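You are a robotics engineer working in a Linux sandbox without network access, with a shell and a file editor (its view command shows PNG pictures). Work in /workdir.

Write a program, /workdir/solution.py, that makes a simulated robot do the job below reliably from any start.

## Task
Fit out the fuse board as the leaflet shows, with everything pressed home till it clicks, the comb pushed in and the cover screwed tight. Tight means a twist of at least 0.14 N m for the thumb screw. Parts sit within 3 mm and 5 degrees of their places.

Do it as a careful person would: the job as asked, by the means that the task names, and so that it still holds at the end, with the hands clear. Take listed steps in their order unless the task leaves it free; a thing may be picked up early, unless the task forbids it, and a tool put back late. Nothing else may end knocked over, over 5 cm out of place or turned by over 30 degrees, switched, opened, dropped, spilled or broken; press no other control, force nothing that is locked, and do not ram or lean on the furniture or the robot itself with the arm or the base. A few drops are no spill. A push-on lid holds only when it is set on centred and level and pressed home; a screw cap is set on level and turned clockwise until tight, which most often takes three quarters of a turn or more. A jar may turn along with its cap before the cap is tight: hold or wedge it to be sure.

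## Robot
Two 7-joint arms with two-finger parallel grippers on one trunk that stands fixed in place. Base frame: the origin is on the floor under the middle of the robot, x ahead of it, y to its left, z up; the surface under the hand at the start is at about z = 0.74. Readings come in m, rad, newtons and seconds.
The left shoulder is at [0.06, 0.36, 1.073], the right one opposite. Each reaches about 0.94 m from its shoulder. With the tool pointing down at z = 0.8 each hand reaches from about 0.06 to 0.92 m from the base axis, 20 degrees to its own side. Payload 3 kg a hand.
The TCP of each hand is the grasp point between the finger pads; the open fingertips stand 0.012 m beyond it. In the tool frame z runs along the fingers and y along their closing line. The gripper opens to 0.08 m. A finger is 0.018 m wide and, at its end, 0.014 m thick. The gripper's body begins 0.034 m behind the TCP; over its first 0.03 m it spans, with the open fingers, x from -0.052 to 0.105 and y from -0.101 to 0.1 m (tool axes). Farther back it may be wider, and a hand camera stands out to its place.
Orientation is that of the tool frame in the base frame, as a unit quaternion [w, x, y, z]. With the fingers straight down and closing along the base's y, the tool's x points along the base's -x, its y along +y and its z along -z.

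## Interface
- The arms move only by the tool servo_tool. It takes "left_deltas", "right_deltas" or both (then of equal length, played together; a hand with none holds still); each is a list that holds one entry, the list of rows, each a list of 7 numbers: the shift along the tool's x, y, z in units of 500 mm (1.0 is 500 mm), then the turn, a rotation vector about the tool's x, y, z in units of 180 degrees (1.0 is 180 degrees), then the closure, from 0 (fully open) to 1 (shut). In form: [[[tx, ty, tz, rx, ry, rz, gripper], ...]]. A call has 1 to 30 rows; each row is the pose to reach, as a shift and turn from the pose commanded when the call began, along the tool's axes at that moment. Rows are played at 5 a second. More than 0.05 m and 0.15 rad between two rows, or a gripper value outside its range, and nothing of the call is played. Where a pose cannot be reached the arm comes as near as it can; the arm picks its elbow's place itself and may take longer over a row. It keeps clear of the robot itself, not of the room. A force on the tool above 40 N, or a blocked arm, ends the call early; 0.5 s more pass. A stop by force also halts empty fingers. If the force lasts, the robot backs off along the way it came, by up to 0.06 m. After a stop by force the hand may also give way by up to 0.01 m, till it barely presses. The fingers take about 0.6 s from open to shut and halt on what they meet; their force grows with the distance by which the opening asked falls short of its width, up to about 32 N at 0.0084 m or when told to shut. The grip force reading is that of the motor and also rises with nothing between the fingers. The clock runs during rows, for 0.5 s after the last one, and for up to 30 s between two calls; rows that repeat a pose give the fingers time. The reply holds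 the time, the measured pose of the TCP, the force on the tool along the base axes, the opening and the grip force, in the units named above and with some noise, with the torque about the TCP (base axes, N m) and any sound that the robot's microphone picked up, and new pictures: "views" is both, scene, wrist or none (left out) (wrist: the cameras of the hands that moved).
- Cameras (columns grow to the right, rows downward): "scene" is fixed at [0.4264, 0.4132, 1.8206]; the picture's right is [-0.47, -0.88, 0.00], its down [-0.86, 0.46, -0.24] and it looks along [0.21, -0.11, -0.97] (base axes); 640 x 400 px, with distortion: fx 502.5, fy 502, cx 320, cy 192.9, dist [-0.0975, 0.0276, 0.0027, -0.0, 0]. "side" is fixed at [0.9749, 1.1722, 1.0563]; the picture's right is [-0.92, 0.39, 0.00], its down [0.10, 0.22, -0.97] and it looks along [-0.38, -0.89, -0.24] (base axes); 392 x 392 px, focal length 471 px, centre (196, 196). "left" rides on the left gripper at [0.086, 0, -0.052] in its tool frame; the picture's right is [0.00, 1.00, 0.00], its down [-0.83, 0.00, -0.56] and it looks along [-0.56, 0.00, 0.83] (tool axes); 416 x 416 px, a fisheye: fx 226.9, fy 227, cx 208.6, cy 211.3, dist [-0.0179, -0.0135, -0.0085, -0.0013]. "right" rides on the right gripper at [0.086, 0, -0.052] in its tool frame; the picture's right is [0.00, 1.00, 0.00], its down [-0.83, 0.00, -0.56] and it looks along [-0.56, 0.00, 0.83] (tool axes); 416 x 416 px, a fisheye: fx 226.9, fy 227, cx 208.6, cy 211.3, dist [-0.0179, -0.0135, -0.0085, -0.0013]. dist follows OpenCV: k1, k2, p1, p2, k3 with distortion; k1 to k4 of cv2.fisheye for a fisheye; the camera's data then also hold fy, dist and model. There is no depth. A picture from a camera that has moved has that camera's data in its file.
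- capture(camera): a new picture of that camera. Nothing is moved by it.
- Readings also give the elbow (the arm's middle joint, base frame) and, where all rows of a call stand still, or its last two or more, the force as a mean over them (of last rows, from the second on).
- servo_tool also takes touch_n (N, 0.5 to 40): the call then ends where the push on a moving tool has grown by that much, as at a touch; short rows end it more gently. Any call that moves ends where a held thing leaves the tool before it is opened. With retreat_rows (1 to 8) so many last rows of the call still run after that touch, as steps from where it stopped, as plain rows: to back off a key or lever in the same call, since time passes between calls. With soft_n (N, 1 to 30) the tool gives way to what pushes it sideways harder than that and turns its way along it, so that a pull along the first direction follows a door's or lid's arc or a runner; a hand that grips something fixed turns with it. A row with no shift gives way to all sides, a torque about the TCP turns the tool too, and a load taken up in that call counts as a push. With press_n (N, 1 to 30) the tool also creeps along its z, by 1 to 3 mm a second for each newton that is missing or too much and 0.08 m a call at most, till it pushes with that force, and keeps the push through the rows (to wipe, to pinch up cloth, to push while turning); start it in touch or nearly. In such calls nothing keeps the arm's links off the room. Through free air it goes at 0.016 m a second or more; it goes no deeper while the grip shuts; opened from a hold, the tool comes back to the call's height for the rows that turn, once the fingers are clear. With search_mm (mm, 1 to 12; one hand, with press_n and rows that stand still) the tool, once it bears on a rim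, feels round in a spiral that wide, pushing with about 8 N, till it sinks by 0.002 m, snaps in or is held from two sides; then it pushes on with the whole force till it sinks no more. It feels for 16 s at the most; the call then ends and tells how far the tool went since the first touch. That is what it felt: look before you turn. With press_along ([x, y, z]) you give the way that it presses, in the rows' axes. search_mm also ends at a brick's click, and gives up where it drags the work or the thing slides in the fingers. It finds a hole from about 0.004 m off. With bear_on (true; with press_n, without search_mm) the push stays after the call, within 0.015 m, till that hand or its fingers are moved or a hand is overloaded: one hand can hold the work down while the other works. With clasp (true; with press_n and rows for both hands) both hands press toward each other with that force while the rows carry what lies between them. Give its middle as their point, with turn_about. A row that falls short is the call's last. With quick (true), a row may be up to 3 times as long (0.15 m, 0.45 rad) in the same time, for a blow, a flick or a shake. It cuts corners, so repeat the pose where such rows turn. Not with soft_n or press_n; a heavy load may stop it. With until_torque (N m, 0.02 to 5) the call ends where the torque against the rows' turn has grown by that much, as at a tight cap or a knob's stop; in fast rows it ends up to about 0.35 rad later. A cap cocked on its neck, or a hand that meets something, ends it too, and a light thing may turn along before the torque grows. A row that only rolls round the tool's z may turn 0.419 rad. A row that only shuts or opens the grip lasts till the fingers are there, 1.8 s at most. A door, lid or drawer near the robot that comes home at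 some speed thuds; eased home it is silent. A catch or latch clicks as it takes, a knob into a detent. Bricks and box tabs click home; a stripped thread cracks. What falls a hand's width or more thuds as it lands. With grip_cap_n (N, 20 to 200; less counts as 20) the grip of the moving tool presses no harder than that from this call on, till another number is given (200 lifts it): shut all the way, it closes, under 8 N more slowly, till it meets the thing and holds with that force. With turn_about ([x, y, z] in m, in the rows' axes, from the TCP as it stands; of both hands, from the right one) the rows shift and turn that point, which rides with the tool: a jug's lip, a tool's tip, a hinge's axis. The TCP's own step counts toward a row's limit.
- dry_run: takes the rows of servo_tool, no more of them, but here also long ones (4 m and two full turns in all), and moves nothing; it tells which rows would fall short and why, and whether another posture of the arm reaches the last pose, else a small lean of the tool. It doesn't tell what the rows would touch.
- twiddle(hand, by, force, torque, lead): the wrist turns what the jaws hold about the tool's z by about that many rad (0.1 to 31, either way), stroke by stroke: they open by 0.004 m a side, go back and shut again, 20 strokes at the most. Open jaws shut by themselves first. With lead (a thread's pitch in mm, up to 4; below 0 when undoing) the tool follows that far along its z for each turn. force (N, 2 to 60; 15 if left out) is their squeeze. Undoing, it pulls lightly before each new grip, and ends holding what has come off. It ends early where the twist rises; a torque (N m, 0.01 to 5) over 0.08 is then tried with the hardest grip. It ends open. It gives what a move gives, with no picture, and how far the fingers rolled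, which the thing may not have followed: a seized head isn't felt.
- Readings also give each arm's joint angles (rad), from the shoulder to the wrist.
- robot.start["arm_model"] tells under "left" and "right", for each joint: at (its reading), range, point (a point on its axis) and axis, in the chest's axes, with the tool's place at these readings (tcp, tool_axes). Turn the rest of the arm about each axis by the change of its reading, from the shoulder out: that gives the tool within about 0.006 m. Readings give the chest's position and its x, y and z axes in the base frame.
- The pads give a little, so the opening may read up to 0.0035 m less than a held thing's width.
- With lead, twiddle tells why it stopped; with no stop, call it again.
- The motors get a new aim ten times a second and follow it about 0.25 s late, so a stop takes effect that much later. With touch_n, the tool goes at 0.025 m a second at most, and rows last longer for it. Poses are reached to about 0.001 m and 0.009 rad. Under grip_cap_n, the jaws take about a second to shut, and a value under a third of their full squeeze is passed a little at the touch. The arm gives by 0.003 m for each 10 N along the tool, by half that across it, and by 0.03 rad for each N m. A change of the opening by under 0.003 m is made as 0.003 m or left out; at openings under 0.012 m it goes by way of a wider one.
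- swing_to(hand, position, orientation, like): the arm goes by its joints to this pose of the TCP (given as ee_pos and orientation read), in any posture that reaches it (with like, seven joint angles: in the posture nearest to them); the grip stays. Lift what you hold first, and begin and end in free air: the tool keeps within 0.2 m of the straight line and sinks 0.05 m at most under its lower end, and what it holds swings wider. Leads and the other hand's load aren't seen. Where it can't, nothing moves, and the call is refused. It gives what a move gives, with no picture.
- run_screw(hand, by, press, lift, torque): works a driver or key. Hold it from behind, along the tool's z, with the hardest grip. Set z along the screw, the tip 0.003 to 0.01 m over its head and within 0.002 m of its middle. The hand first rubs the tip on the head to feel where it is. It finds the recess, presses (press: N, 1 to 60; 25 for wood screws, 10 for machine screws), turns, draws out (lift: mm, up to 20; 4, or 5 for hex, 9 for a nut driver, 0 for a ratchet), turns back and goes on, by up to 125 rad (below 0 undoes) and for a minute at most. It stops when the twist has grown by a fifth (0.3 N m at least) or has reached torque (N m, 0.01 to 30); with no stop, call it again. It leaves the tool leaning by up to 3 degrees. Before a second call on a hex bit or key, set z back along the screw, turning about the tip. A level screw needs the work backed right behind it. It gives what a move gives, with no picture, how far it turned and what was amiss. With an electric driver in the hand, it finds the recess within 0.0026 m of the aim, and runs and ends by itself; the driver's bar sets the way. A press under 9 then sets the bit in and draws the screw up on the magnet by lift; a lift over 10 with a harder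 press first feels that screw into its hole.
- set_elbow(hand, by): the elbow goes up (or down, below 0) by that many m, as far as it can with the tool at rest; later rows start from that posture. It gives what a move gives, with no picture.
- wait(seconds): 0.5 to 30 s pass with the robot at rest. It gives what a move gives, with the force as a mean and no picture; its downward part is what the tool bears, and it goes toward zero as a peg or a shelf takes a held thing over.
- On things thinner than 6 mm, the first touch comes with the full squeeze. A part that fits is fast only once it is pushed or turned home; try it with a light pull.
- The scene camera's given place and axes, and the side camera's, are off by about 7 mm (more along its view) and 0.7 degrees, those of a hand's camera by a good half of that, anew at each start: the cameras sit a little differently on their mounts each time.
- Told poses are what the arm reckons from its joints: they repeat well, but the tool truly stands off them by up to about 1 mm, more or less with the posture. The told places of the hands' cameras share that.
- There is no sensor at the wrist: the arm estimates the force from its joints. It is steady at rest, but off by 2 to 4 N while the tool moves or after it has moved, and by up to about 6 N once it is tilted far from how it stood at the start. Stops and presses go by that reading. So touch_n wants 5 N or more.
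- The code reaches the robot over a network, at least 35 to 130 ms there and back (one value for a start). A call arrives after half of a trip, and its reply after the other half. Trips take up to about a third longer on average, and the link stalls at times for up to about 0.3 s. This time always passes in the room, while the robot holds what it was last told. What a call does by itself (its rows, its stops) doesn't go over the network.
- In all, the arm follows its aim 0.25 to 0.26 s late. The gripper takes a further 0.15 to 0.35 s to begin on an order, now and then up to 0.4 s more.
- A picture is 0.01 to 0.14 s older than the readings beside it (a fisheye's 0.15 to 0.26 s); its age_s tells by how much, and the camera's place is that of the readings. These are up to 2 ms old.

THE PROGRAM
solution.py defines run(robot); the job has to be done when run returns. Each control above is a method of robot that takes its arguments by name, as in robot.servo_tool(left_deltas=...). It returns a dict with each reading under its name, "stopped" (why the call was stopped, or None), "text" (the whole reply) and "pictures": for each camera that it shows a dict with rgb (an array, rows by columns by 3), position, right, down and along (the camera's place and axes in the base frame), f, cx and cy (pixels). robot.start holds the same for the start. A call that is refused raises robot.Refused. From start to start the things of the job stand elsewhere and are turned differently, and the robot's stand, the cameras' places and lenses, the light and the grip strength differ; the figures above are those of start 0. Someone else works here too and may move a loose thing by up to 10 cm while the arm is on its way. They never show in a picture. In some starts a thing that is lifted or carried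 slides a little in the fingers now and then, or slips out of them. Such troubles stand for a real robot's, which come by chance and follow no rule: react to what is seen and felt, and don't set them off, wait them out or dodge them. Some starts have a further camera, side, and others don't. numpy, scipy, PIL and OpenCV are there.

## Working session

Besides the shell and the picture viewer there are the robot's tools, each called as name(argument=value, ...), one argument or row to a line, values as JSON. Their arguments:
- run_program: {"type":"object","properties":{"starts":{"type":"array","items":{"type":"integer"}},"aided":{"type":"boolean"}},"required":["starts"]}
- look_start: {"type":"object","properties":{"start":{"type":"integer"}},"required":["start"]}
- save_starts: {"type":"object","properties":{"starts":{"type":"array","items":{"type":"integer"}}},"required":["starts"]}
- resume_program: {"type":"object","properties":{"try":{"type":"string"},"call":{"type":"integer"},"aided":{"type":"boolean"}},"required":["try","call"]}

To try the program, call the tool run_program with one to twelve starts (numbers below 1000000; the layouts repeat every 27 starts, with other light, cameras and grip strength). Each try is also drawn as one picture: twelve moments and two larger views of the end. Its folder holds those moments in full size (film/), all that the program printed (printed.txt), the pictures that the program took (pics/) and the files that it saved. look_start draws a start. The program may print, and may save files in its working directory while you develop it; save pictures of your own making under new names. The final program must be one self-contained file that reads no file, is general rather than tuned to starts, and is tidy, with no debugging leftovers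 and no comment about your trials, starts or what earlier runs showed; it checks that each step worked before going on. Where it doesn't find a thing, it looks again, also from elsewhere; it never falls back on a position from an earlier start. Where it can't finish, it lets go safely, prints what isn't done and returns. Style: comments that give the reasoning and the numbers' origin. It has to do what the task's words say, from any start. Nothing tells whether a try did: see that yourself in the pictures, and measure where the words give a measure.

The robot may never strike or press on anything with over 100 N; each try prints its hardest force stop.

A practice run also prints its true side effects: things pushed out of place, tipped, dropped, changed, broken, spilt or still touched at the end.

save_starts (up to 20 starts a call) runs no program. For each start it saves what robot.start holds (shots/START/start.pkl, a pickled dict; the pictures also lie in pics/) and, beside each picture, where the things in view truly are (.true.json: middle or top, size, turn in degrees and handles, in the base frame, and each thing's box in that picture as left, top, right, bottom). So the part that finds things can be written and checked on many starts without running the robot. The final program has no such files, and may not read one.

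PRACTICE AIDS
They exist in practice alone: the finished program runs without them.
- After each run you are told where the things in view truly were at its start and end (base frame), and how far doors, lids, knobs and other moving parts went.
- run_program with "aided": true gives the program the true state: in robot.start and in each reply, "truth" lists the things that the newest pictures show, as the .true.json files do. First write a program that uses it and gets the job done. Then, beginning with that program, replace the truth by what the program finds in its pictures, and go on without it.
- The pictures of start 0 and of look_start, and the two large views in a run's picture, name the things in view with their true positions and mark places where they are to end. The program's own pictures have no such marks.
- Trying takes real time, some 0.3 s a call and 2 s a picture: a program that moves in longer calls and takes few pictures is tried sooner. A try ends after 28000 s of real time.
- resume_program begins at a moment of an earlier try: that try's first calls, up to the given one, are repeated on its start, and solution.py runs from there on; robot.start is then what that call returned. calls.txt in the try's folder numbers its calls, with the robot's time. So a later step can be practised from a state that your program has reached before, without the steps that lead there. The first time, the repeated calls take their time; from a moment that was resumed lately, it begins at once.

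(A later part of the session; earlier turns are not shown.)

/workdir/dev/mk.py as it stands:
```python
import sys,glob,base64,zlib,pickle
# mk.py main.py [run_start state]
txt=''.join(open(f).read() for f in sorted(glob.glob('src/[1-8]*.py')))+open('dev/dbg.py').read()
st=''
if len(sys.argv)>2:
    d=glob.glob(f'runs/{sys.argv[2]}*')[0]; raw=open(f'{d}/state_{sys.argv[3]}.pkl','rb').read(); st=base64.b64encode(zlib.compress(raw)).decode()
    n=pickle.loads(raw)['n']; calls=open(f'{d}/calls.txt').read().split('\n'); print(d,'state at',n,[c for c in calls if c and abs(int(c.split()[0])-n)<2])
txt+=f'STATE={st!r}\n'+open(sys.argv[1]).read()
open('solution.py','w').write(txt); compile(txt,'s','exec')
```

```bash
cd /workdir && for r in 040_start17 040_start19; do grep -n " swing " runs/$r/log.txt | sed -E 's/like=\[[^]]*\]//; s/orientation=\[[^]]*\]//' | cut -c1-260; done; cat src/60_arm.py
```

```text
3:   2 swing r t4 position=[0.360072, -0.45998799999999995, 1.07]   p[ 360.1 -459.9 1069.9] f[2.3 1.8 1.3] o80.1 j[-0.  -0.  -0.3] 
237:   170 swing r t382 position=[0.360072, -0.45998799999999995, 1.07]   p[ 359.2 -460.  1069.6] f[ 0.1  0.8 -1.9] o18.0 j[-0.  -0.  -0.3] 
361:   254 swing r t604 position=[0.360072, -0.45998799999999995, 1.07]   p[ 360.2 -460.  1069.9] f[ 0.  -0.2 -0.2] o17.1 j[ 0.   0.  -0.3] 
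3:   2 swing r t4 position=[0.360272, -0.45998799999999995, 1.07]   p[ 360.  -460.  1069.9] f[0.1 0.4 0.3] o79.9 j[-0.  -0.  -0.3] 
122:   97 swing r t225 position=[0.360272, -0.45998799999999995, 1.07]   p[ 359.3 -460.1 1069.9] f[-1.6 -0.6  0.6] o18.1 j[ 0.  -0.  -0.3] 
125:   100 swing l t233 position=[0.4521293950364966, 0.05056799630218378, 0.96]   p[451.9  51.1 959.4] f[-0.2  0.1 -2.1] o11.3 j[ 0.5 -0.   0. ] 
284:   210 swing r t511 position=[0.360272, -0.45998799999999995, 1.07]   p[ 360.1 -460.1 1069.9] f[-0.4 -0.5  1.3] o18.1 j[-0.   0.  -0.3] 
525:   377 swing r t984 position=[0.360272, -0.45998799999999995, 1.07]   p[ 359.7 -460.4 1070.6] f[-0.9  0.9  1.2] o17.0 j[ 0.   0.  -0.3] 


# --------------------------------------------------------------------------------------
# The arms.
# --------------------------------------------------------------------------------------

DOWN = spin(y=np.pi)  # the tool with its fingers straight down and its camera toward -x
LET_GO = 2.5 * MM  # each finger's way when it lets go


class Setback(Exception):
    """A step did not go as planned. The job looks again and carries on from what it sees."""


class NoWay(Setback):
    """A pose cannot be reached, and the arm has not moved."""


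class Arm:
    def __init__(self, robot, side):
        self.robot, self.side = robot, side
        model = robot.start["arm_model"][side]
        chest = pose(robot.start["chest position"], np.transpose(robot.start["chest axes"]))
        self.points = apply(chest, model["point"])
        self.axes = unit(np.array(model["axis"]) @ chest[:3, :3].T)
        self.zero = np.array(model["at"])
        self.limits = np.transpose(model["range"])
        self.zero_pose = chest @ pose(model["tcp"], np.transpose(model["tool_axes"]))
        self.closure = 0.0
        self.clicked = False  # a part has snapped in, and has not popped out again
        self.read(robot.start)

    def read(self, reply):
        def reading(name):
            return np.array(reply[f"{self.side}_{name}"])

        self.pose = pose(reading("ee_pos"), Rotation.from_quat(np.roll(reading("orientation"), -1)).as_matrix())
        self.joints, self.opening, self.force = reading("joint angles"), float(reading("opening")), reading("force")
        for sound in re.findall("snap|pop", " ".join(re.findall("heard:.*", reply["text"]))):
            self.clicked = sound == "snap"
        return reply["stopped"]

    def forward(self, joints):
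        """The tool's pose, and a point and the direction of each joint's axis."""
        T, points, axes = np.eye(4), [], []
        turns = Rotation.from_rotvec(self.axes * (joints - self.zero)[:, None]).as_matrix()
        for point, axis, turn in zip(self.points, self.axes, turns):
            points.append(apply(T, point))
            axes.append(T[:3, :3] @ axis)
            T = T @ pose(point - turn @ point, turn)
        return T @ self.zero_pose, np.array(points), np.array(axes)

    def posture(self, goal):
        """Joint angles for this pose with the elbow up, or None if a joint nears its limit."""
        reach = goal[:2, 3] - self.points[0, :2]
        bearing = np.arctan2(reach[1], reach[0])
        sense = self.axes[0, 2]
        upright = Rotation.align_vectors([-UP], [goal[:3, 2]])[0].as_matrix() @ goal[:3, :3]
        joints = np.array([sense * bearing, 0.3, 0, 2.0, 0, 0.85, sense * (bearing - heading(pose(turn=upright) @ DOWN))])
        for _ in range(25):
            T, points, axes = self.forward(joints)
            error = np.r_[goal[:3, 3] - T[:3, 3], 0.3 * turn_of(goal @ inverse(T))]
            if abs(error).max() < 0.3 * MM:
                middle = self.limits[:, 6].mean()
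                joints[6] = middle + wrap(joints[6] - middle)
                inside = (joints > self.limits[0] + 0.08) & (joints < self.limits[1] - 0.08)
                # Below 0.55 rad the elbow is nearly stretched, and the arm loses its reach.
                return joints if inside.all() and joints[3] > 0.55 else None
            rates = np.c_[np.cross(axes, T[:3, 3] - points), 0.3 * axes].T * (1, 1, 0.3, 1, 1, 1, 1)
            step = rates.T @ np.linalg.solve(rates @ rates.T + 1e-4 * np.eye(6), error) * (1, 1, 0.3, 1, 1, 1, 1)
            joints = joints + step / max(1, abs(step).max() / 0.4)
        return None

    def play(self, poses, **options):
        """Sends poses as rows, and returns why they stopped early, if they did.

        The rows count from the measured pose, which takes out any sag.
        """
        steps = [inverse(self.pose) @ T for T in poses]
        rows = [[*(D[:3, 3] / 0.5).tolist(), *(turn_of(D) / np.pi).tolist(), self.closure] for D in steps]
        stopped = self.read(self.robot.servo_tool(**{f"{self.side}_deltas": [rows]}, **options))
        if stopped and "left the tool" in stopped:
            self.grip(0)  # gives the fingers the time to show that they are empty
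            raise Setback("the part has slipped out of the fingers")
        return stopped

    def follow(self, poses, stride=0.04, **options):
        """Goes through the poses in straight lines, `stride` a row. Returns why it stopped early."""
        rows, last = [], self.pose
        for T in poses:
            turn = turn_of(T @ inverse(last))
            count = int(max(np.linalg.norm(T[:3, 3] - last[:3, 3]) / stride, np.linalg.norm(turn) / 0.13)) + 1
            for share in np.arange(1, count + 1) / count:
                rows.append(pose(last[:3, 3] + share * (T[:3, 3] - last[:3, 3]), (spin(*turn * share) @ last)[:3, :3]))
            last = T
        # The last pose is repeated so that the arm is at rest for readings and pictures. Calls
        # are kept to 20 rows: a row's turn, at most 0.13 rad each, cannot pass half a circle.
        rows.append(last)
        for first in range(0, len(rows), 20):
            stopped = self.play(rows[first:first + 20], **options)
            if stopped:
                return stopped
        return None

    def move(self, *poses, stride=0.04, **options):
        """A move through free air, which has to arrive."""
        stopped = self.follow(poses, stride, **options)
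        distance, angle = apart(self.pose, poses[-1])
        if stopped or distance > 6 * MM or angle > 4 * DEG:
            raise Setback(stopped or f"the {self.side} arm fell short")

    def set_opening(self, opening):
        """The fingers go to this opening during the next move."""
        self.closure = float(np.clip(1 - opening / 0.08, 0, 1))

    def grip(self, opening):
        self.set_opening(opening)
        self.play([self.pose] * 2)

    def seize(self, width):
        """Shuts the fingers. If they do not meet a thing of that width, they open again."""
        opening, self.clicked = self.opening, False
        self.grip(0)
        note("gripped", self.side, opening=self.opening * 1e3, width=width * 1e3, force=self.force)
        # The pads give by about a millimetre.
        if abs(self.opening + MM - width) > 3 * MM:
            self.grip(opening)
        return self.closure == 1

    def release(self):
        """Opens shut fingers just far enough to come free."""
        if self.closure == 1:
            self.grip(self.opening + MM + 2 * LET_GO)

    def press(self, force):
        """Pushes down that hard, and gives way sideways so that the work is not dragged along."""
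        self.play([self.pose] * 8, press_n=force, press_along=(-self.pose[2, :3]).tolist(), soft_n=2)
        self.ease()

    def feel_round(self, width):
        """Feels for the opening that a part bears beside, in a spiral of that many millimetres."""
        self.play([self.pose] * 2, press_n=8, press_along=(-self.pose[2, :3]).tolist(), search_mm=width)
        self.ease()

    def wipe(self, step):
        """Makes a slow, level step while bearing on something with 6 N."""
        self.play([shift(*share * step) @ self.pose for share in np.linspace(-0.3, 1, 24).clip(0)],
                  press_n=6, press_along=(-self.pose[2, :3]).tolist())

    def ease(self):
        """Takes back most of a push, so that the hand does not lunge. The arm gives 0.3 mm a newton."""
        self.play([shift(z=0.3 * MM * max(self.force[2] - 4, 0)) @ self.pose] * 2)

    def lift_elbow(self):
        self.read(self.robot.set_elbow(hand=self.side, by=0.3))

    def swing(self, goal):
        """Goes to a pose in wide open air by the joints, into the posture with the elbow up."""
        route, quaternion = self.route(goal), Rotation.from_matrix(goal[:3, :3]).as_quat()
        try:
            self.read(self.robot.swing_to(hand=self.side, position=goal[:3, 3].tolist(),
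                                          orientation=np.roll(quaternion, 1).tolist(), like=self.posture(goal).tolist()))
        except self.robot.Refused:
            note("SWING REFUSED", why=traceback.format_exc()[-200:].replace("\n", " "))
            self.move(*route)

    def twiddle(self, by, torque, pitch, force=15):
        """Turns a knob. Returns how far, and whether it came to a stop."""
        reply = self.robot.twiddle(hand=self.side, by=by, torque=torque, lead=pitch, force=force)
        stopped = self.read(reply)
        self.set_opening(self.opening)
        return reply["fingers rolled"], bool(re.search("rose to the torque|turns too hard", stopped or ""))

    def route(self, goal):
        """Poses on the straight line to the goal, turned the way that the joints can follow."""
        joints = self.posture(goal)
        if joints is None:
            raise NoWay("a pose is out of reach")
        count = int(max(apart(self.pose, goal)[0] / 0.039, abs(joints - self.joints).max() / 0.11)) + 1
        return [pose(self.pose[:3, 3] + share * (goal[:3, 3] - self.pose[:3, 3]),
                     self.forward(self.joints + share * (joints - self.joints))[0][:3, :3])
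                for share in np.arange(1, count) / count] + [goal]
```

```bash
cd /workdir && sed -i 's/^GROUP=.*/GROUP=range(12,20); COUNT=7; CUT=False; SALT=2/' dev/m6.py && python dev/mk.py dev/m6.py && cp -r src /tmp/src_ctx_e && tail -3 dev/m6.py
```

```text
    arm.follow=dropping
SKIP=True; EARLY=0.3
GROUP=range(12,20); COUNT=7; CUT=False; SALT=2
```

run_program(
  starts=[1,5,9,13,20,24,26,30],
)

```text
start 1: the program ran to its end; ended at 1482 s after 639 calls; force stops 0; side effects: none; picture: runs/041_start1/film.png
truly, at the start (base frame, m): fuse board box middle [0.697, 0.218, 0.771], turned -133.0 degrees; comb busbar middle [0.549, 0.28, 0.748], turned -129.0 degrees; cable entry plate middle [0.507, 0.377, 0.753], turned -141.0 degrees; cable entry plate middle [0.575, 0.388, 0.753], turned -141.0 degrees; fuse board cover middle [0.921, 0.432, 0.763], turned -137.0 degrees; red main switch middle [0.562, -0.013, 0.778], turned -157.0 degrees; blue residual current switch middle [0.615, 0.045, 0.778], turned -134.0 degrees; yellow twenty-five amp breaker middle [0.408, 0.072, 0.778], turned -144.0 degrees; blue twenty amp breaker middle [0.53, 0.162, 0.778], turned -134.0 degrees; grey sixteen amp breaker middle [0.386, -0.01, 0.778], turned -153.0 degrees; grey sixteen amp breaker middle [0.458, 0.161, 0.778], turned -119.0 degrees; red ten amp breaker middle [0.444, 0.094, 0.778], turned -135.0 degrees; green six amp breaker middle [0.484, -0.036, 0.778], turned -138.0 degrees; blue neutral bar middle [0.468, 0.287, 0.752], turned -140.0 degrees; green earth bar middle [0.321, 0.1, 0.752], turned -160.0 degrees; blanking plug middle [0.66, 0.397, 0.748], turned -160.0 degrees
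truly, at the end (base frame, m): fuse board box middle [0.687, 0.236, 0.771], turned -135.0 degrees; comb busbar middle [0.652, 0.259, 0.774], turned -135.0 degrees; cable entry plate middle [0.789, 0.206, 0.761], turned -135.0 degrees; cable entry plate middle [0.718, 0.135, 0.761], turned -135.0 degrees; fuse board cover middle [0.687, 0.237, 0.797], turned -135.0 degrees; red main switch middle [0.75, 0.299, 0.785], turned -135.0 degrees; blue residual current switch middle [0.725, 0.274, 0.785], turned -135.0 degrees; yellow twenty-five amp breaker middle [0.706, 0.255, 0.785], turned -135.0 degrees; blue twenty amp breaker middle [0.693, 0.243, 0.785], turned -135.0 degrees; grey sixteen amp breaker middle [0.668, 0.217, 0.785], turned -134.0 degrees; grey sixteen amp breaker middle [0.681, 0.23, 0.784], turned -135.0 degrees; red ten amp breaker middle [0.656, 0.205, 0.785], turned -135.0 degrees; green six amp breaker middle [0.643, 0.192, 0.785], turned -134.0 degrees; blue neutral bar middle [0.77, 0.227, 0.756], turned -135.0 degrees; green earth bar middle [0.697, 0.153, 0.756], turned 45.0 degrees; blanking plug middle [0.631, 0.18, 0.808], turned -135.0 degrees
#639 !! END [] real 1738 setbacks 8

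start 5: the program ran to its end; ended at 2017 s after 775 calls; force stops 0; side effects: none; picture: runs/041_start5/film.png
truly, at the start (base frame, m): fuse board box middle [0.694, 0.239, 0.771], turned -134.0 degrees; comb busbar middle [0.53, 0.277, 0.748], turned -140.0 degrees; cable entry plate middle [0.568, 0.455, 0.753], turned -138.0 degrees; cable entry plate middle [0.578, 0.384, 0.753], turned -141.0 degrees; fuse board cover middle [0.922, 0.465, 0.763], turned -119.0 degrees; red main switch middle [0.604, -0.055, 0.778], turned -153.0 degrees; blue residual current switch middle [0.581, 0.101, 0.778], turned -127.0 degrees; yellow twenty-five amp breaker middle [0.533, 0.05, 0.778], turned -144.0 degrees; blue twenty amp breaker middle [0.491, 0.188, 0.778], turned -137.0 degrees; grey sixteen amp breaker middle [0.398, 0.081, 0.778], turned -129.0 degrees; grey sixteen amp breaker middle [0.457, 0.149, 0.778], turned -136.0 degrees; red ten amp breaker middle [0.421, 0.12, 0.778], turned -142.0 degrees; green six amp breaker middle [0.528, -0.102, 0.778], turned -122.0 degrees; blue neutral bar middle [0.446, 0.321, 0.752], turned -140.0 degrees; green earth bar middle [0.315, 0.187, 0.752], turned -144.0 degrees; blanking plug middle [0.688, 0.473, 0.748], turned -155.0 degrees
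truly, at the end (base frame, m): fuse board box middle [0.661, 0.269, 0.771], turned -133.0 degrees; comb busbar middle [0.626, 0.29, 0.774], turned -133.0 degrees; cable entry plate middle [0.696, 0.168, 0.761], turned -133.0 degrees; cable entry plate middle [0.764, 0.241, 0.761], turned -133.0 degrees; fuse board cover middle [0.661, 0.269, 0.797], turned -133.0 degrees; red main switch middle [0.722, 0.334, 0.785], turned -133.0 degrees; blue residual current switch middle [0.698, 0.308, 0.785], turned -133.0 degrees; yellow twenty-five amp breaker middle [0.68, 0.288, 0.785], turned -133.0 degrees; blue twenty amp breaker middle [0.667, 0.275, 0.785], turned -133.0 degrees; grey sixteen amp breaker middle [0.655, 0.262, 0.785], turned -133.0 degrees; grey sixteen amp breaker middle [0.643, 0.249, 0.785], turned -133.0 degrees; red ten amp breaker middle [0.631, 0.236, 0.785], turned -133.0 degrees; green six amp breaker middle [0.619, 0.223, 0.785], turned -133.0 degrees; blue neutral bar middle [0.745, 0.262, 0.756], turned -133.0 degrees; green earth bar middle [0.674, 0.186, 0.756], turned 47.0 degrees; blanking plug middle [0.607, 0.21, 0.808], turned -133.0 degrees
#775 !! END [] real 2367 setbacks 9

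start 9: the program ran to its end; ended at 1728 s after 754 calls; force stops 0; side effects: none; picture: runs/041_start9/film.png
truly, at the start (base frame, m): fuse board box middle [0.72, 0.237, 0.771], turned -138.0 degrees; comb busbar middle [0.554, 0.331, 0.748], turned -124.0 degrees; cable entry plate middle [0.539, 0.392, 0.753], turned -136.0 degrees; cable entry plate middle [0.7, 0.409, 0.753], turned -139.0 degrees; fuse board cover middle [0.907, 0.455, 0.763], turned -135.0 degrees; red main switch middle [0.558, -0.021, 0.778], turned -148.0 degrees; blue residual current switch middle [0.6, 0.052, 0.778], turned -140.0 degrees; yellow twenty-five amp breaker middle [0.41, 0.074, 0.778], turned -143.0 degrees; blue twenty amp breaker middle [0.532, 0.181, 0.778], turned -136.0 degrees; grey sixteen amp breaker middle [0.333, 0.037, 0.778], turned -118.0 degrees; grey sixteen amp breaker middle [0.481, 0.138, 0.778], turned -132.0 degrees; red ten amp breaker middle [0.495, 0.059, 0.778], turned -138.0 degrees; green six amp breaker middle [0.517, -0.068, 0.778], turned -134.0 degrees; blue neutral bar middle [0.426, 0.312, 0.752], turned -139.0 degrees; green earth bar middle [0.356, 0.17, 0.752], turned -150.0 degrees; blanking plug middle [0.675, 0.463, 0.748], turned -116.0 degrees
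truly, at the end (base frame, m): fuse board box middle [0.688, 0.252, 0.771], turned -135.0 degrees; comb busbar middle [0.653, 0.274, 0.774], turned -135.0 degrees; cable entry plate middle [0.789, 0.22, 0.761], turned -135.0 degrees; cable entry plate middle [0.718, 0.15, 0.761], turned -135.0 degrees; fuse board cover middle [0.688, 0.252, 0.797], turned -135.0 degrees; red main switch middle [0.751, 0.314, 0.785], turned -135.0 degrees; blue residual current switch middle [0.726, 0.289, 0.785], turned -135.0 degrees; yellow twenty-five amp breaker middle [0.707, 0.27, 0.785], turned -135.0 degrees; blue twenty amp breaker middle [0.694, 0.258, 0.785], turned -135.0 degrees; grey sixteen amp breaker middle [0.669, 0.233, 0.785], turned -136.0 degrees; grey sixteen amp breaker middle [0.682, 0.245, 0.785], turned -135.0 degrees; red ten amp breaker middle [0.656, 0.22, 0.785], turned -136.0 degrees; green six amp breaker middle [0.644, 0.208, 0.785], turned -135.0 degrees; blue neutral bar middle [0.771, 0.241, 0.756], turned 45.0 degrees; green earth bar middle [0.698, 0.168, 0.756], turned 44.0 degrees; blanking plug middle [0.618, 0.183, 0.808], turned 45.0 degrees
#754 !! END [] real 1881 setbacks 14

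start 13: the program ran to its end; ended at 2474 s after 846 calls; force stops 0; side effects: none; picture: runs/041_start13/film.png
truly, at the start (base frame, m): fuse board box middle [0.674, 0.249, 0.771], turned -133.0 degrees; comb busbar middle [0.509, 0.298, 0.748], turned -143.0 degrees; cable entry plate middle [0.617, 0.485, 0.753], turned -143.0 degrees; cable entry plate middle [0.574, 0.414, 0.753], turned -122.0 degrees; fuse board cover middle [0.894, 0.445, 0.763], turned -132.0 degrees; red main switch middle [0.516, 0.032, 0.778], turned -145.0 degrees; blue residual current switch middle [0.592, 0.086, 0.778], turned -145.0 degrees; yellow twenty-five amp breaker middle [0.403, 0.097, 0.778], turned -136.0 degrees; blue twenty amp breaker middle [0.529, 0.164, 0.778], turned -130.0 degrees; grey sixteen amp breaker middle [0.426, -0.054, 0.778], turned -139.0 degrees; grey sixteen amp breaker middle [0.487, 0.152, 0.778], turned -133.0 degrees; red ten amp breaker middle [0.441, 0.13, 0.778], turned -146.0 degrees; green six amp breaker middle [0.471, -0.039, 0.778], turned -138.0 degrees; blue neutral bar middle [0.426, 0.284, 0.752], turned -126.0 degrees; green earth bar middle [0.362, 0.195, 0.752], turned -127.0 degrees; blanking plug middle [0.696, 0.477, 0.748], turned -115.0 degrees
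truly, at the end (base frame, m): fuse board box middle [0.668, 0.258, 0.771], turned -133.0 degrees; comb busbar middle [0.633, 0.279, 0.774], turned -133.0 degrees; cable entry plate middle [0.77, 0.23, 0.761], turned 47.0 degrees; cable entry plate middle [0.702, 0.157, 0.761], turned -133.0 degrees; fuse board cover middle [0.668, 0.257, 0.797], turned -133.0 degrees; red main switch middle [0.728, 0.323, 0.785], turned -133.0 degrees; blue residual current switch middle [0.704, 0.297, 0.785], turned -133.0 degrees; yellow twenty-five amp breaker middle [0.686, 0.277, 0.785], turned -133.0 degrees; blue twenty amp breaker middle [0.674, 0.264, 0.785], turned -133.0 degrees; grey sixteen amp breaker middle [0.662, 0.251, 0.784], turned -133.0 degrees; grey sixteen amp breaker middle [0.649, 0.238, 0.785], turned -133.0 degrees; red ten amp breaker middle [0.637, 0.225, 0.785], turned -133.0 degrees; green six amp breaker middle [0.625, 0.212, 0.785], turned -133.0 degrees; blue neutral bar middle [0.751, 0.251, 0.756], turned 47.0 degrees; green earth bar middle [0.68, 0.175, 0.756], turned 47.0 degrees; blanking plug middle [0.613, 0.199, 0.807], turned 46.0 degrees
#846 !! END ['thumb screw 4'] real 3681 setbacks 32

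start 20: the program ran to its end; ended at 1303 s after 604 calls; force stops 0; side effects: none; picture: runs/041_start20/film.png
truly, at the start (base frame, m): fuse board box middle [0.693, 0.227, 0.771], turned -139.0 degrees; comb busbar middle [0.546, 0.277, 0.748], turned -135.0 degrees; cable entry plate middle [0.577, 0.461, 0.753], turned -143.0 degrees; cable entry plate middle [0.57, 0.392, 0.753], turned -154.0 degrees; fuse board cover middle [0.925, 0.454, 0.763], turned -138.0 degrees; red main switch middle [0.581, -0.031, 0.778], turned -147.0 degrees; blue residual current switch middle [0.603, 0.064, 0.778], turned -125.0 degrees; yellow twenty-five amp breaker middle [0.397, 0.086, 0.778], turned -139.0 degrees; blue twenty amp breaker middle [0.52, 0.167, 0.778], turned -138.0 degrees; grey sixteen amp breaker middle [0.419, -0.05, 0.778], turned -98.0 degrees; grey sixteen amp breaker middle [0.469, 0.148, 0.778], turned -139.0 degrees; red ten amp breaker middle [0.465, 0.075, 0.778], turned -136.0 degrees; green six amp breaker middle [0.515, -0.056, 0.778], turned -138.0 degrees; blue neutral bar middle [0.433, 0.266, 0.752], turned -113.0 degrees; green earth bar middle [0.353, 0.159, 0.752], turned -140.0 degrees; blanking plug middle [0.664, 0.419, 0.748], turned -162.0 degrees
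truly, at the end (base frame, m): fuse board box middle [0.677, 0.233, 0.771], turned -139.0 degrees; comb busbar middle [0.645, 0.258, 0.774], turned -139.0 degrees; cable entry plate middle [0.776, 0.195, 0.761], turned -139.0 degrees; cable entry plate middle [0.701, 0.129, 0.761], turned 41.0 degrees; fuse board cover middle [0.677, 0.233, 0.797], turned -139.0 degrees; red main switch middle [0.744, 0.291, 0.785], turned -139.0 degrees; blue residual current switch middle [0.717, 0.268, 0.785], turned -139.0 degrees; yellow twenty-five amp breaker middle [0.697, 0.25, 0.785], turned -139.0 degrees; blue twenty amp breaker middle [0.684, 0.238, 0.785], turned -139.0 degrees; grey sixteen amp breaker middle [0.657, 0.215, 0.785], turned -139.0 degrees; grey sixteen amp breaker middle [0.67, 0.227, 0.785], turned -139.0 degrees; red ten amp breaker middle [0.643, 0.203, 0.785], turned -139.0 degrees; green six amp breaker middle [0.63, 0.192, 0.785], turned -139.0 degrees; blue neutral bar middle [0.759, 0.217, 0.756], turned -139.0 degrees; green earth bar middle [0.681, 0.149, 0.756], turned -139.0 degrees; blanking plug middle [0.617, 0.18, 0.808], turned -139.0 degrees
#604 !! END [] real 1543 setbacks 8

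start 24: the program ran to its end; ended at 1875 s after 746 calls; force stops 1, the hardest at 40 N; side effects: none; picture: runs/041_start24/film.png
truly, at the start (base frame, m): fuse board box middle [0.703, 0.225, 0.771], turned -133.0 degrees; comb busbar middle [0.557, 0.275, 0.748], turned -141.0 degrees; cable entry plate middle [0.6, 0.442, 0.753], turned -125.0 degrees; cable entry plate middle [0.645, 0.385, 0.753], turned -146.0 degrees; fuse board cover middle [0.935, 0.492, 0.763], turned -140.0 degrees; red main switch middle [0.509, 0.022, 0.778], turned -112.0 degrees; blue residual current switch middle [0.61, 0.042, 0.778], turned -145.0 degrees; yellow twenty-five amp breaker middle [0.411, 0.069, 0.778], turned -139.0 degrees; blue twenty amp breaker middle [0.504, 0.184, 0.778], turned -130.0 degrees; grey sixteen amp breaker middle [0.428, -0.036, 0.778], turned -144.0 degrees; grey sixteen amp breaker middle [0.473, 0.155, 0.778], turned -132.0 degrees; red ten amp breaker middle [0.452, 0.119, 0.778], turned -128.0 degrees; green six amp breaker middle [0.477, -0.025, 0.778], turned -135.0 degrees; blue neutral bar middle [0.412, 0.232, 0.752], turned -133.0 degrees; green earth bar middle [0.315, 0.077, 0.752], turned -127.0 degrees; blanking plug middle [0.771, 0.419, 0.748], turned -131.0 degrees
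truly, at the end (base frame, m): fuse board box middle [0.617, 0.296, 0.771], turned -134.0 degrees; comb busbar middle [0.581, 0.317, 0.774], turned -134.0 degrees; cable entry plate middle [0.719, 0.267, 0.761], turned -134.0 degrees; cable entry plate middle [0.649, 0.195, 0.761], turned -134.0 degrees; fuse board cover middle [0.617, 0.296, 0.797], turned -134.0 degrees; red main switch middle [0.679, 0.36, 0.785], turned -134.0 degrees; blue residual current switch middle [0.654, 0.334, 0.785], turned -134.0 degrees; yellow twenty-five amp breaker middle [0.636, 0.315, 0.785], turned -134.0 degrees; blue twenty amp breaker middle [0.623, 0.302, 0.785], turned -134.0 degrees; grey sixteen amp breaker middle [0.611, 0.289, 0.785], turned -134.0 degrees; grey sixteen amp breaker middle [0.599, 0.277, 0.785], turned -134.0 degrees; red ten amp breaker middle [0.586, 0.264, 0.785], turned -134.0 degrees; green six amp breaker middle [0.574, 0.251, 0.785], turned -134.0 degrees; blue neutral bar middle [0.701, 0.288, 0.756], turned -134.0 degrees; green earth bar middle [0.629, 0.213, 0.756], turned -134.0 degrees; blanking plug middle [0.549, 0.225, 0.808], turned 46.0 degrees
#746 !! END [] real 2198 setbacks 12

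start 26: the program ran to its end; ended at 1388 s after 657 calls; force stops 0; side effects: none; picture: runs/041_start26/film.png
truly, at the start (base frame, m): fuse board box middle [0.686, 0.244, 0.771], turned -135.0 degrees; comb busbar middle [0.506, 0.307, 0.748], turned -122.0 degrees; cable entry plate middle [0.609, 0.43, 0.753], turned -139.0 degrees; cable entry plate middle [0.632, 0.398, 0.753], turned -136.0 degrees; fuse board cover middle [0.905, 0.471, 0.763], turned -136.0 degrees; red main switch middle [0.558, -0.026, 0.778], turned -156.0 degrees; blue residual current switch middle [0.59, 0.054, 0.778], turned -129.0 degrees; yellow twenty-five amp breaker middle [0.392, 0.095, 0.778], turned -140.0 degrees; blue twenty amp breaker middle [0.521, 0.164, 0.778], turned -126.0 degrees; grey sixteen amp breaker middle [0.369, 0.026, 0.778], turned -148.0 degrees; grey sixteen amp breaker middle [0.493, 0.122, 0.778], turned -124.0 degrees; red ten amp breaker middle [0.442, 0.105, 0.778], turned -135.0 degrees; green six amp breaker middle [0.465, -0.07, 0.778], turned -151.0 degrees; blue neutral bar middle [0.395, 0.218, 0.752], turned -169.0 degrees; green earth bar middle [0.312, 0.15, 0.752], turned -159.0 degrees; blanking plug middle [0.679, 0.473, 0.748], turned -127.0 degrees
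truly, at the end (base frame, m): fuse board box middle [0.663, 0.262, 0.771], turned -133.0 degrees; comb busbar middle [0.627, 0.283, 0.774], turned 47.0 degrees; cable entry plate middle [0.766, 0.235, 0.761], turned -133.0 degrees; cable entry plate middle [0.697, 0.161, 0.761], turned -133.0 degrees; fuse board cover middle [0.663, 0.262, 0.797], turned -133.0 degrees; red main switch middle [0.724, 0.327, 0.785], turned -133.0 degrees; blue residual current switch middle [0.699, 0.301, 0.785], turned -133.0 degrees; yellow twenty-five amp breaker middle [0.681, 0.282, 0.785], turned -133.0 degrees; blue twenty amp breaker middle [0.669, 0.269, 0.785], turned -133.0 degrees; grey sixteen amp breaker middle [0.657, 0.256, 0.785], turned -133.0 degrees; grey sixteen amp breaker middle [0.645, 0.243, 0.785], turned -133.0 degrees; red ten amp breaker middle [0.633, 0.23, 0.785], turned -133.0 degrees; green six amp breaker middle [0.62, 0.217, 0.785], turned -133.0 degrees; blue neutral bar middle [0.747, 0.255, 0.756], turned 47.0 degrees; green earth bar middle [0.676, 0.179, 0.756], turned 46.0 degrees; blanking plug middle [0.596, 0.191, 0.808], turned 48.0 degrees
#657 !! END [] real 1628 setbacks 11

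start 30: the program ran to its end; ended at 1373 s after 644 calls; force stops 0; side effects: none; picture: runs/041_start30/film.png
truly, at the start (base frame, m): fuse board box middle [0.728, 0.247, 0.771], turned -135.0 degrees; comb busbar middle [0.56, 0.296, 0.748], turned -150.0 degrees; cable entry plate middle [0.559, 0.411, 0.753], turned -158.0 degrees; cable entry plate middle [0.638, 0.414, 0.753], turned -143.0 degrees; fuse board cover middle [0.928, 0.475, 0.763], turned -134.0 degrees; red main switch middle [0.568, 0.044, 0.778], turned -157.0 degrees; blue residual current switch middle [0.612, 0.101, 0.778], turned -143.0 degrees; yellow twenty-five amp breaker middle [0.401, 0.086, 0.778], turned -140.0 degrees; blue twenty amp breaker middle [0.503, 0.195, 0.778], turned -158.0 degrees; grey sixteen amp breaker middle [0.442, -0.054, 0.778], turned -127.0 degrees; grey sixteen amp breaker middle [0.488, 0.125, 0.778], turned -128.0 degrees; red ten amp breaker middle [0.431, 0.118, 0.778], turned -132.0 degrees; green six amp breaker middle [0.476, 0.003, 0.778], turned -166.0 degrees; blue neutral bar middle [0.434, 0.235, 0.752], turned -153.0 degrees; green earth bar middle [0.319, 0.151, 0.752], turned -113.0 degrees; blanking plug middle [0.667, 0.502, 0.748], turned -128.0 degrees
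truly, at the end (base frame, m): fuse board box middle [0.697, 0.266, 0.771], turned -135.0 degrees; comb busbar middle [0.663, 0.289, 0.774], turned 45.0 degrees; cable entry plate middle [0.728, 0.165, 0.761], turned -135.0 degrees; cable entry plate middle [0.799, 0.236, 0.761], turned -135.0 degrees; fuse board cover middle [0.697, 0.267, 0.797], turned -135.0 degrees; red main switch middle [0.76, 0.329, 0.785], turned -134.0 degrees; blue residual current switch middle [0.735, 0.304, 0.785], turned -134.0 degrees; yellow twenty-five amp breaker middle [0.716, 0.285, 0.785], turned -135.0 degrees; blue twenty amp breaker middle [0.704, 0.273, 0.785], turned -135.0 degrees; grey sixteen amp breaker middle [0.691, 0.26, 0.785], turned -135.0 degrees; grey sixteen amp breaker middle [0.678, 0.248, 0.785], turned -135.0 degrees; red ten amp breaker middle [0.666, 0.235, 0.785], turned -135.0 degrees; green six amp breaker middle [0.653, 0.222, 0.784], turned -135.0 degrees; blue neutral bar middle [0.781, 0.256, 0.756], turned -135.0 degrees; green earth bar middle [0.707, 0.183, 0.756], turned -135.0 degrees; blanking plug middle [0.628, 0.198, 0.808], turned -136.0 degrees
#644 !! END [] real 1542 setbacks 9
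```

```bash
cd /workdir && cat src/10_geometry.py src/30_parts.py
```

```text
import collections
import contextlib
import functools
import itertools
import re

import cv2
import numpy as np
from scipy import ndimage
from scipy.spatial.transform import Rotation

MM = 1e-3
DEG = np.pi / 180
UP = np.array([0.0, 0.0, 1.0])
BENCH = 0.74  # height of the bench top, from the task


# --------------------------------------------------------------------------------------
# Poses: 4 x 4 matrices, in metres.
# --------------------------------------------------------------------------------------

def pose(position=(0, 0, 0), turn=(0, 0, 0)):
    """A pose from a position and a rotation vector or matrix."""
    T = np.eye(4)
    T[:3, :3] = turn if np.ndim(turn) == 2 else Rotation.from_rotvec(turn).as_matrix()
    T[:3, 3] = position
    return T


def shift(x=0.0, y=0.0, z=0.0):
    return pose((x, y, z))


def spin(x=0.0, y=0.0, z=0.0):
    return pose(turn=(x, y, z))


def inverse(T):
    return pose(-T[:3, :3].T @ T[:3, 3], T[:3, :3].T)


def apply(T, points):
    return np.asarray(points) @ T[:3, :3].T + T[:3, 3]


def turn_of(T):
    return Rotation.from_matrix(T[:3, :3]).as_rotvec()


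def heading(T):
    return np.arctan2(T[1, 0], T[0, 0])


def wrap(angle):
    return (angle + np.pi) % (2 * np.pi) - np.pi


def apart(A, B):
    """Distance and angle between two poses."""
    D = inverse(A) @ B
    return np.linalg.norm(D[:3, 3]), np.linalg.norm(turn_of(D))


def unit(v):
    return v / (np.linalg.norm(v, axis=-1, keepdims=True) + 1e-12)




# --------------------------------------------------------------------------------------
# The kit. Sizes are in millimetres and come from fitting these solids to close pictures.
# Each part's origin is the middle of its foot. The box has x along its rail, y to its back.
# --------------------------------------------------------------------------------------

PITCH = 17.8  # of the ways on the rail
# The screw posts. Those at the back come first: at the front, there is room to fit a screw that has fallen over.
CORNERS = [(-118, 83), (118, 83), (118, -83), (-118, -83)]
RACK_HOLES = (-63, -21, 21, 63)
SIDES = (-1, 1)


def way(number):
    return (number - 6.5) * PITCH


def box_shape():
    solids = [block((-130, 130), (-95, 95), (0, 4), "case"),
              block((-130, 130), (-95, -92), (0, 33.5), "case"),
              block((-130, 130), (92, 95), (0, 8.5), "case"),
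              block((-22.3, 22.3), (92, 95), (0, 33.5), "case"),
              block((-107.4, 107.4), (-17.7, 17.7), (1, 11.3), "steel")]
    for side, colour in zip(SIDES, ("blue", "green")):
        solids += [block((side * 130, side * 127), (-95, 95), (0, 33.5), "case"),
                   block((side * 77.7, side * 130), (92, 95), (0, 33.5), "case"),
                   block((side * 107.4, side * 112), (-15, 15), (0.1, 23.2), "case")]
        for end in SIDES:
            x = side * 52
            solids += [block(span(x, 92.8), (66 + end * 10.1, 66 + end * 6), (1, 7), colour),
                       block((x + end * 46.4, x + end * 42.5), span(66, 20.2), (1, 7), colour)]
    for x, y in CORNERS:
        solids += [block(span(x, 16.4), span(y, 16.4), (0.1, 54), "case"),
                   disc(x, y, 7.1, (1, 62), "case"), disc(x, y, 3.2, inlay(62), "brass", 8)]
    solids += [block(span(way(k), 9.8), span(0, 4.7), inlay(11.3), "black") for k in range(1, 13)]
    solids += [block(span(x, 4.2), (-78, -43.3), (1, 25.4), "case") for x in (-35.7, 53.4)]
    return Shape(solids, 4)


def breaker_shape(colour, ways):
    width = ways * PITCH - 0.35
    toggle = [(-14.6, 67.4), (0.8, 67.4), (-9.9, 75.3), (-16.7, 75.3)]
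    solids = [block(span(0, width), (-41, 41), (5.5, 49.3), "white"),
              block(span(0, width), (-22.4, 22.4), (49.3, 67.4), "white"),
              prism(toggle, 0, *span(0, width - 4.5), colour),
              block(span(0, width - 2.3), (14.3, 20.2), inlay(67.4), colour)]
    for end in SIDES:
        solids.append(block(span(0, width), (end * 17.9, end * 41), (0, 5.5), "white"))
        for x in (np.arange(ways) - (ways - 1) / 2) * PITCH:
            solids += [disc(x, end * 32, 2.7, inlay(49.3), "grey", 8),
                       block(span(x, 9), (end * 40.5, end * 41.01), (24.6, 31.2), "grey")]
    return Shape(solids, 2.5, colour)


def bar_shape(colour):
    return Shape([block(span(0, 85), span(0, 12), (0, 15), colour),
                  block(span(0, 80.3), span(0, 8.2), (1, 22.5), "brass")], 2, colour)


def plate_shape():
    return Shape([block(span(0, 55), span(0, 5), (0, 25.5), "black")]
                 + [block(span(0, 64), (s * 1.85, s * 5.5), (0, 25.5), "black") for s in SIDES], 2)


def comb_shape():
    return Shape([block(span(0, 123.5), (-10.1, -2.4), (0, 16), "orange")]
                 + [block(span(k * PITCH, 3.6), (-9, 9.5), (6.7, 9.3), "copper") for k in range(-3, 4)], 2)


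def plug_shape():
    return Shape([block(span(0, 17.1), span(0, 44.5), (0, 17), "white"),
                  block(span(0, 17.1), span(0, 51.6), (5, 7), "white")], 1.5)


def cover_shape():
    solids = []
    for s in SIDES:
        solids += [block((-130, 130), (s * 22.6, s * 95), (28, 31), "white"),
                   block((s * 107.2, s * 130), (-95, 95), (28, 31), "white"),
                   block((s * 127, s * 130), (-95, 95), (0, 31), "white"),
                   block((-130, 130), (s * 92, s * 95), (0, 31), "white"),
                   block((s * 113, s * 124.7), (-21, 21), (31, 47), "white")]
    solids += [disc(x, y, 2.6, inlay(31), "black", 8) for x, y in CORNERS]
    return Shape(solids + [block(span(0, 213.6), (35.3, 52.5), inlay(31), "gloss")], 4, "gloss")


def screw_shape():
    return Shape([disc(0, 0, 1.2, (0, 2), "steel", 6), disc(0, 0, 2.4, (1.5, 16), "steel"), disc(0, 0, 5.5, (15.5, 20), "black"),
                  disc(0, 0, 9.9, (18.8, 30.1), "black", 16), disc(0, 0, 8.6, (29, 31.2), "gloss", 16)], 1.5)


def rack_shape(screws=()):
    """The block that the screws stand in. It is nearly the bench's colour: their knobs show it."""
    knobs = [disc(x, 0, 9.8, (25.2, 36.4), "black") for x in screws]
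    return Shape([block(span(0, 164), span(0, 44), (0, 20.6), "block")] + knobs, mark="black" if knobs else None)


def leaflet_shape():
    """A board of 424 x 300 mm that leans back by 28 degrees, with the room for its prop."""
    back, top = 300 * np.sin(28 * DEG), 300 * np.cos(28 * DEG)
    return Shape([prism([(0, 0), (4, 0), (back + 4, top), (back, top + 2)], 0, -212, 212, "paper")], 8)


@functools.lru_cache(maxsize=None)
def hand_shape(opening, with_camera=True):
    """The gripper in its tool frame: the task's figures, and the other camera's view of it."""
    solids = [block((-32, 32), (-102, 102), (-126, -34), "white"),
              block((-53, -30), (-18, 18), (-86, -40), "black"),
              block((30, 106), (-18, 18), (-96, -44), "black") if with_camera else
              block((30, 70), (-18, 18), (-96, -60), "black"),
              disc(0, 0, 48, (-260, -100), "white")]
    half = opening / 2
    for side in SIDES:
        # A finger's end is straight for 18 mm, and then widens. In the hand's own pictures, the hull counts.
        root = [(0, -36), (26.5, -36), (26.5, -20), (14.2, -6), (0, -6)]
        pieces = [root, [(0, -7), (14.2, -7), (14.2, 12), (0, 12)]] if with_camera else [root[:3] + [(14.5, 12), (0, 12)]]
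        solids += [prism([(side * (half + y), z) for y, z in piece][::side], 0, -9.2, 9.2, "black") for piece in pieces]
    return Shape(solids, 3)
```

```bash
cd /workdir && for s in 26 30 24 13; do echo == $s; grep -n "DROP\|SETBACK\|Setback" runs/041_start$s/log.txt | cut -c1-150 | head -50; done
```

```text
== 26
453:#280 DROP comb carry box=[ 37. -94. 102.]
551:#346 DROP cover carry box=[-32. -15. 124.]
604:#385 DROP blanking plug 11 lift box=[-196. -132.   80.]
674:#429 DROP blanking plug 12 lift box=[-170. -123.   80.]
776:#498 DROP thumb screw 2 carry box=[-183.  -64.   96.]
830:#534 DROP thumb screw 3 carry box=[117. -84.  96.]
896:#578 DROP thumb screw 4 carry box=[-19. -75. 108.]
== 30
456:#282 DROP comb lift box=[  88. -144.   49.]
553:#348 DROP cover lift box=[-273. -107.   80.]
606:#388 DROP blanking plug 11 carry box=[ 11. -45.  97.]
659:#423 DROP blanking plug 12 lift box=[-150. -151.   95.]
789:#514 DROP thumb screw 1 lift box=[-235. -134.   86.]
838:#544 DROP thumb screw 2 lift box=[-254. -135.   86.]
919:#594 DROP thumb screw 4 lift box=[-232. -104.  103.]
== 24
525:#323 DROP cover carry box=[-235. -112.  122.]
611:#380 DROP blanking plug 12 carry box=[-150.  -72.   98.]
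681:#430 DROP thumb screw 1 carry box=[-230.  -64.   95.]
739:#468 DROP thumb screw 2 carry box=[-13.  13.  96.]
795:#506 DROP thumb screw 3 carry box=[ -30. -107.   96.]
942:#629 DROP thumb screw 4 lift box=[ 48. 213.  79.]
== 13
507:#318 DROP cover carry box=[-135.  -48.  123.]
588:#373 DROP blanking plug 12 carry box=[-102.  -69.   98.]
669:#429 DROP thumb screw 1 carry box=[-118.   83.   95.]
694:#446 DROP thumb screw 2 carry box=[-83. -14.  95.]
747:#481 DROP thumb screw 3 lift box=[-346. -141.   95.]
```

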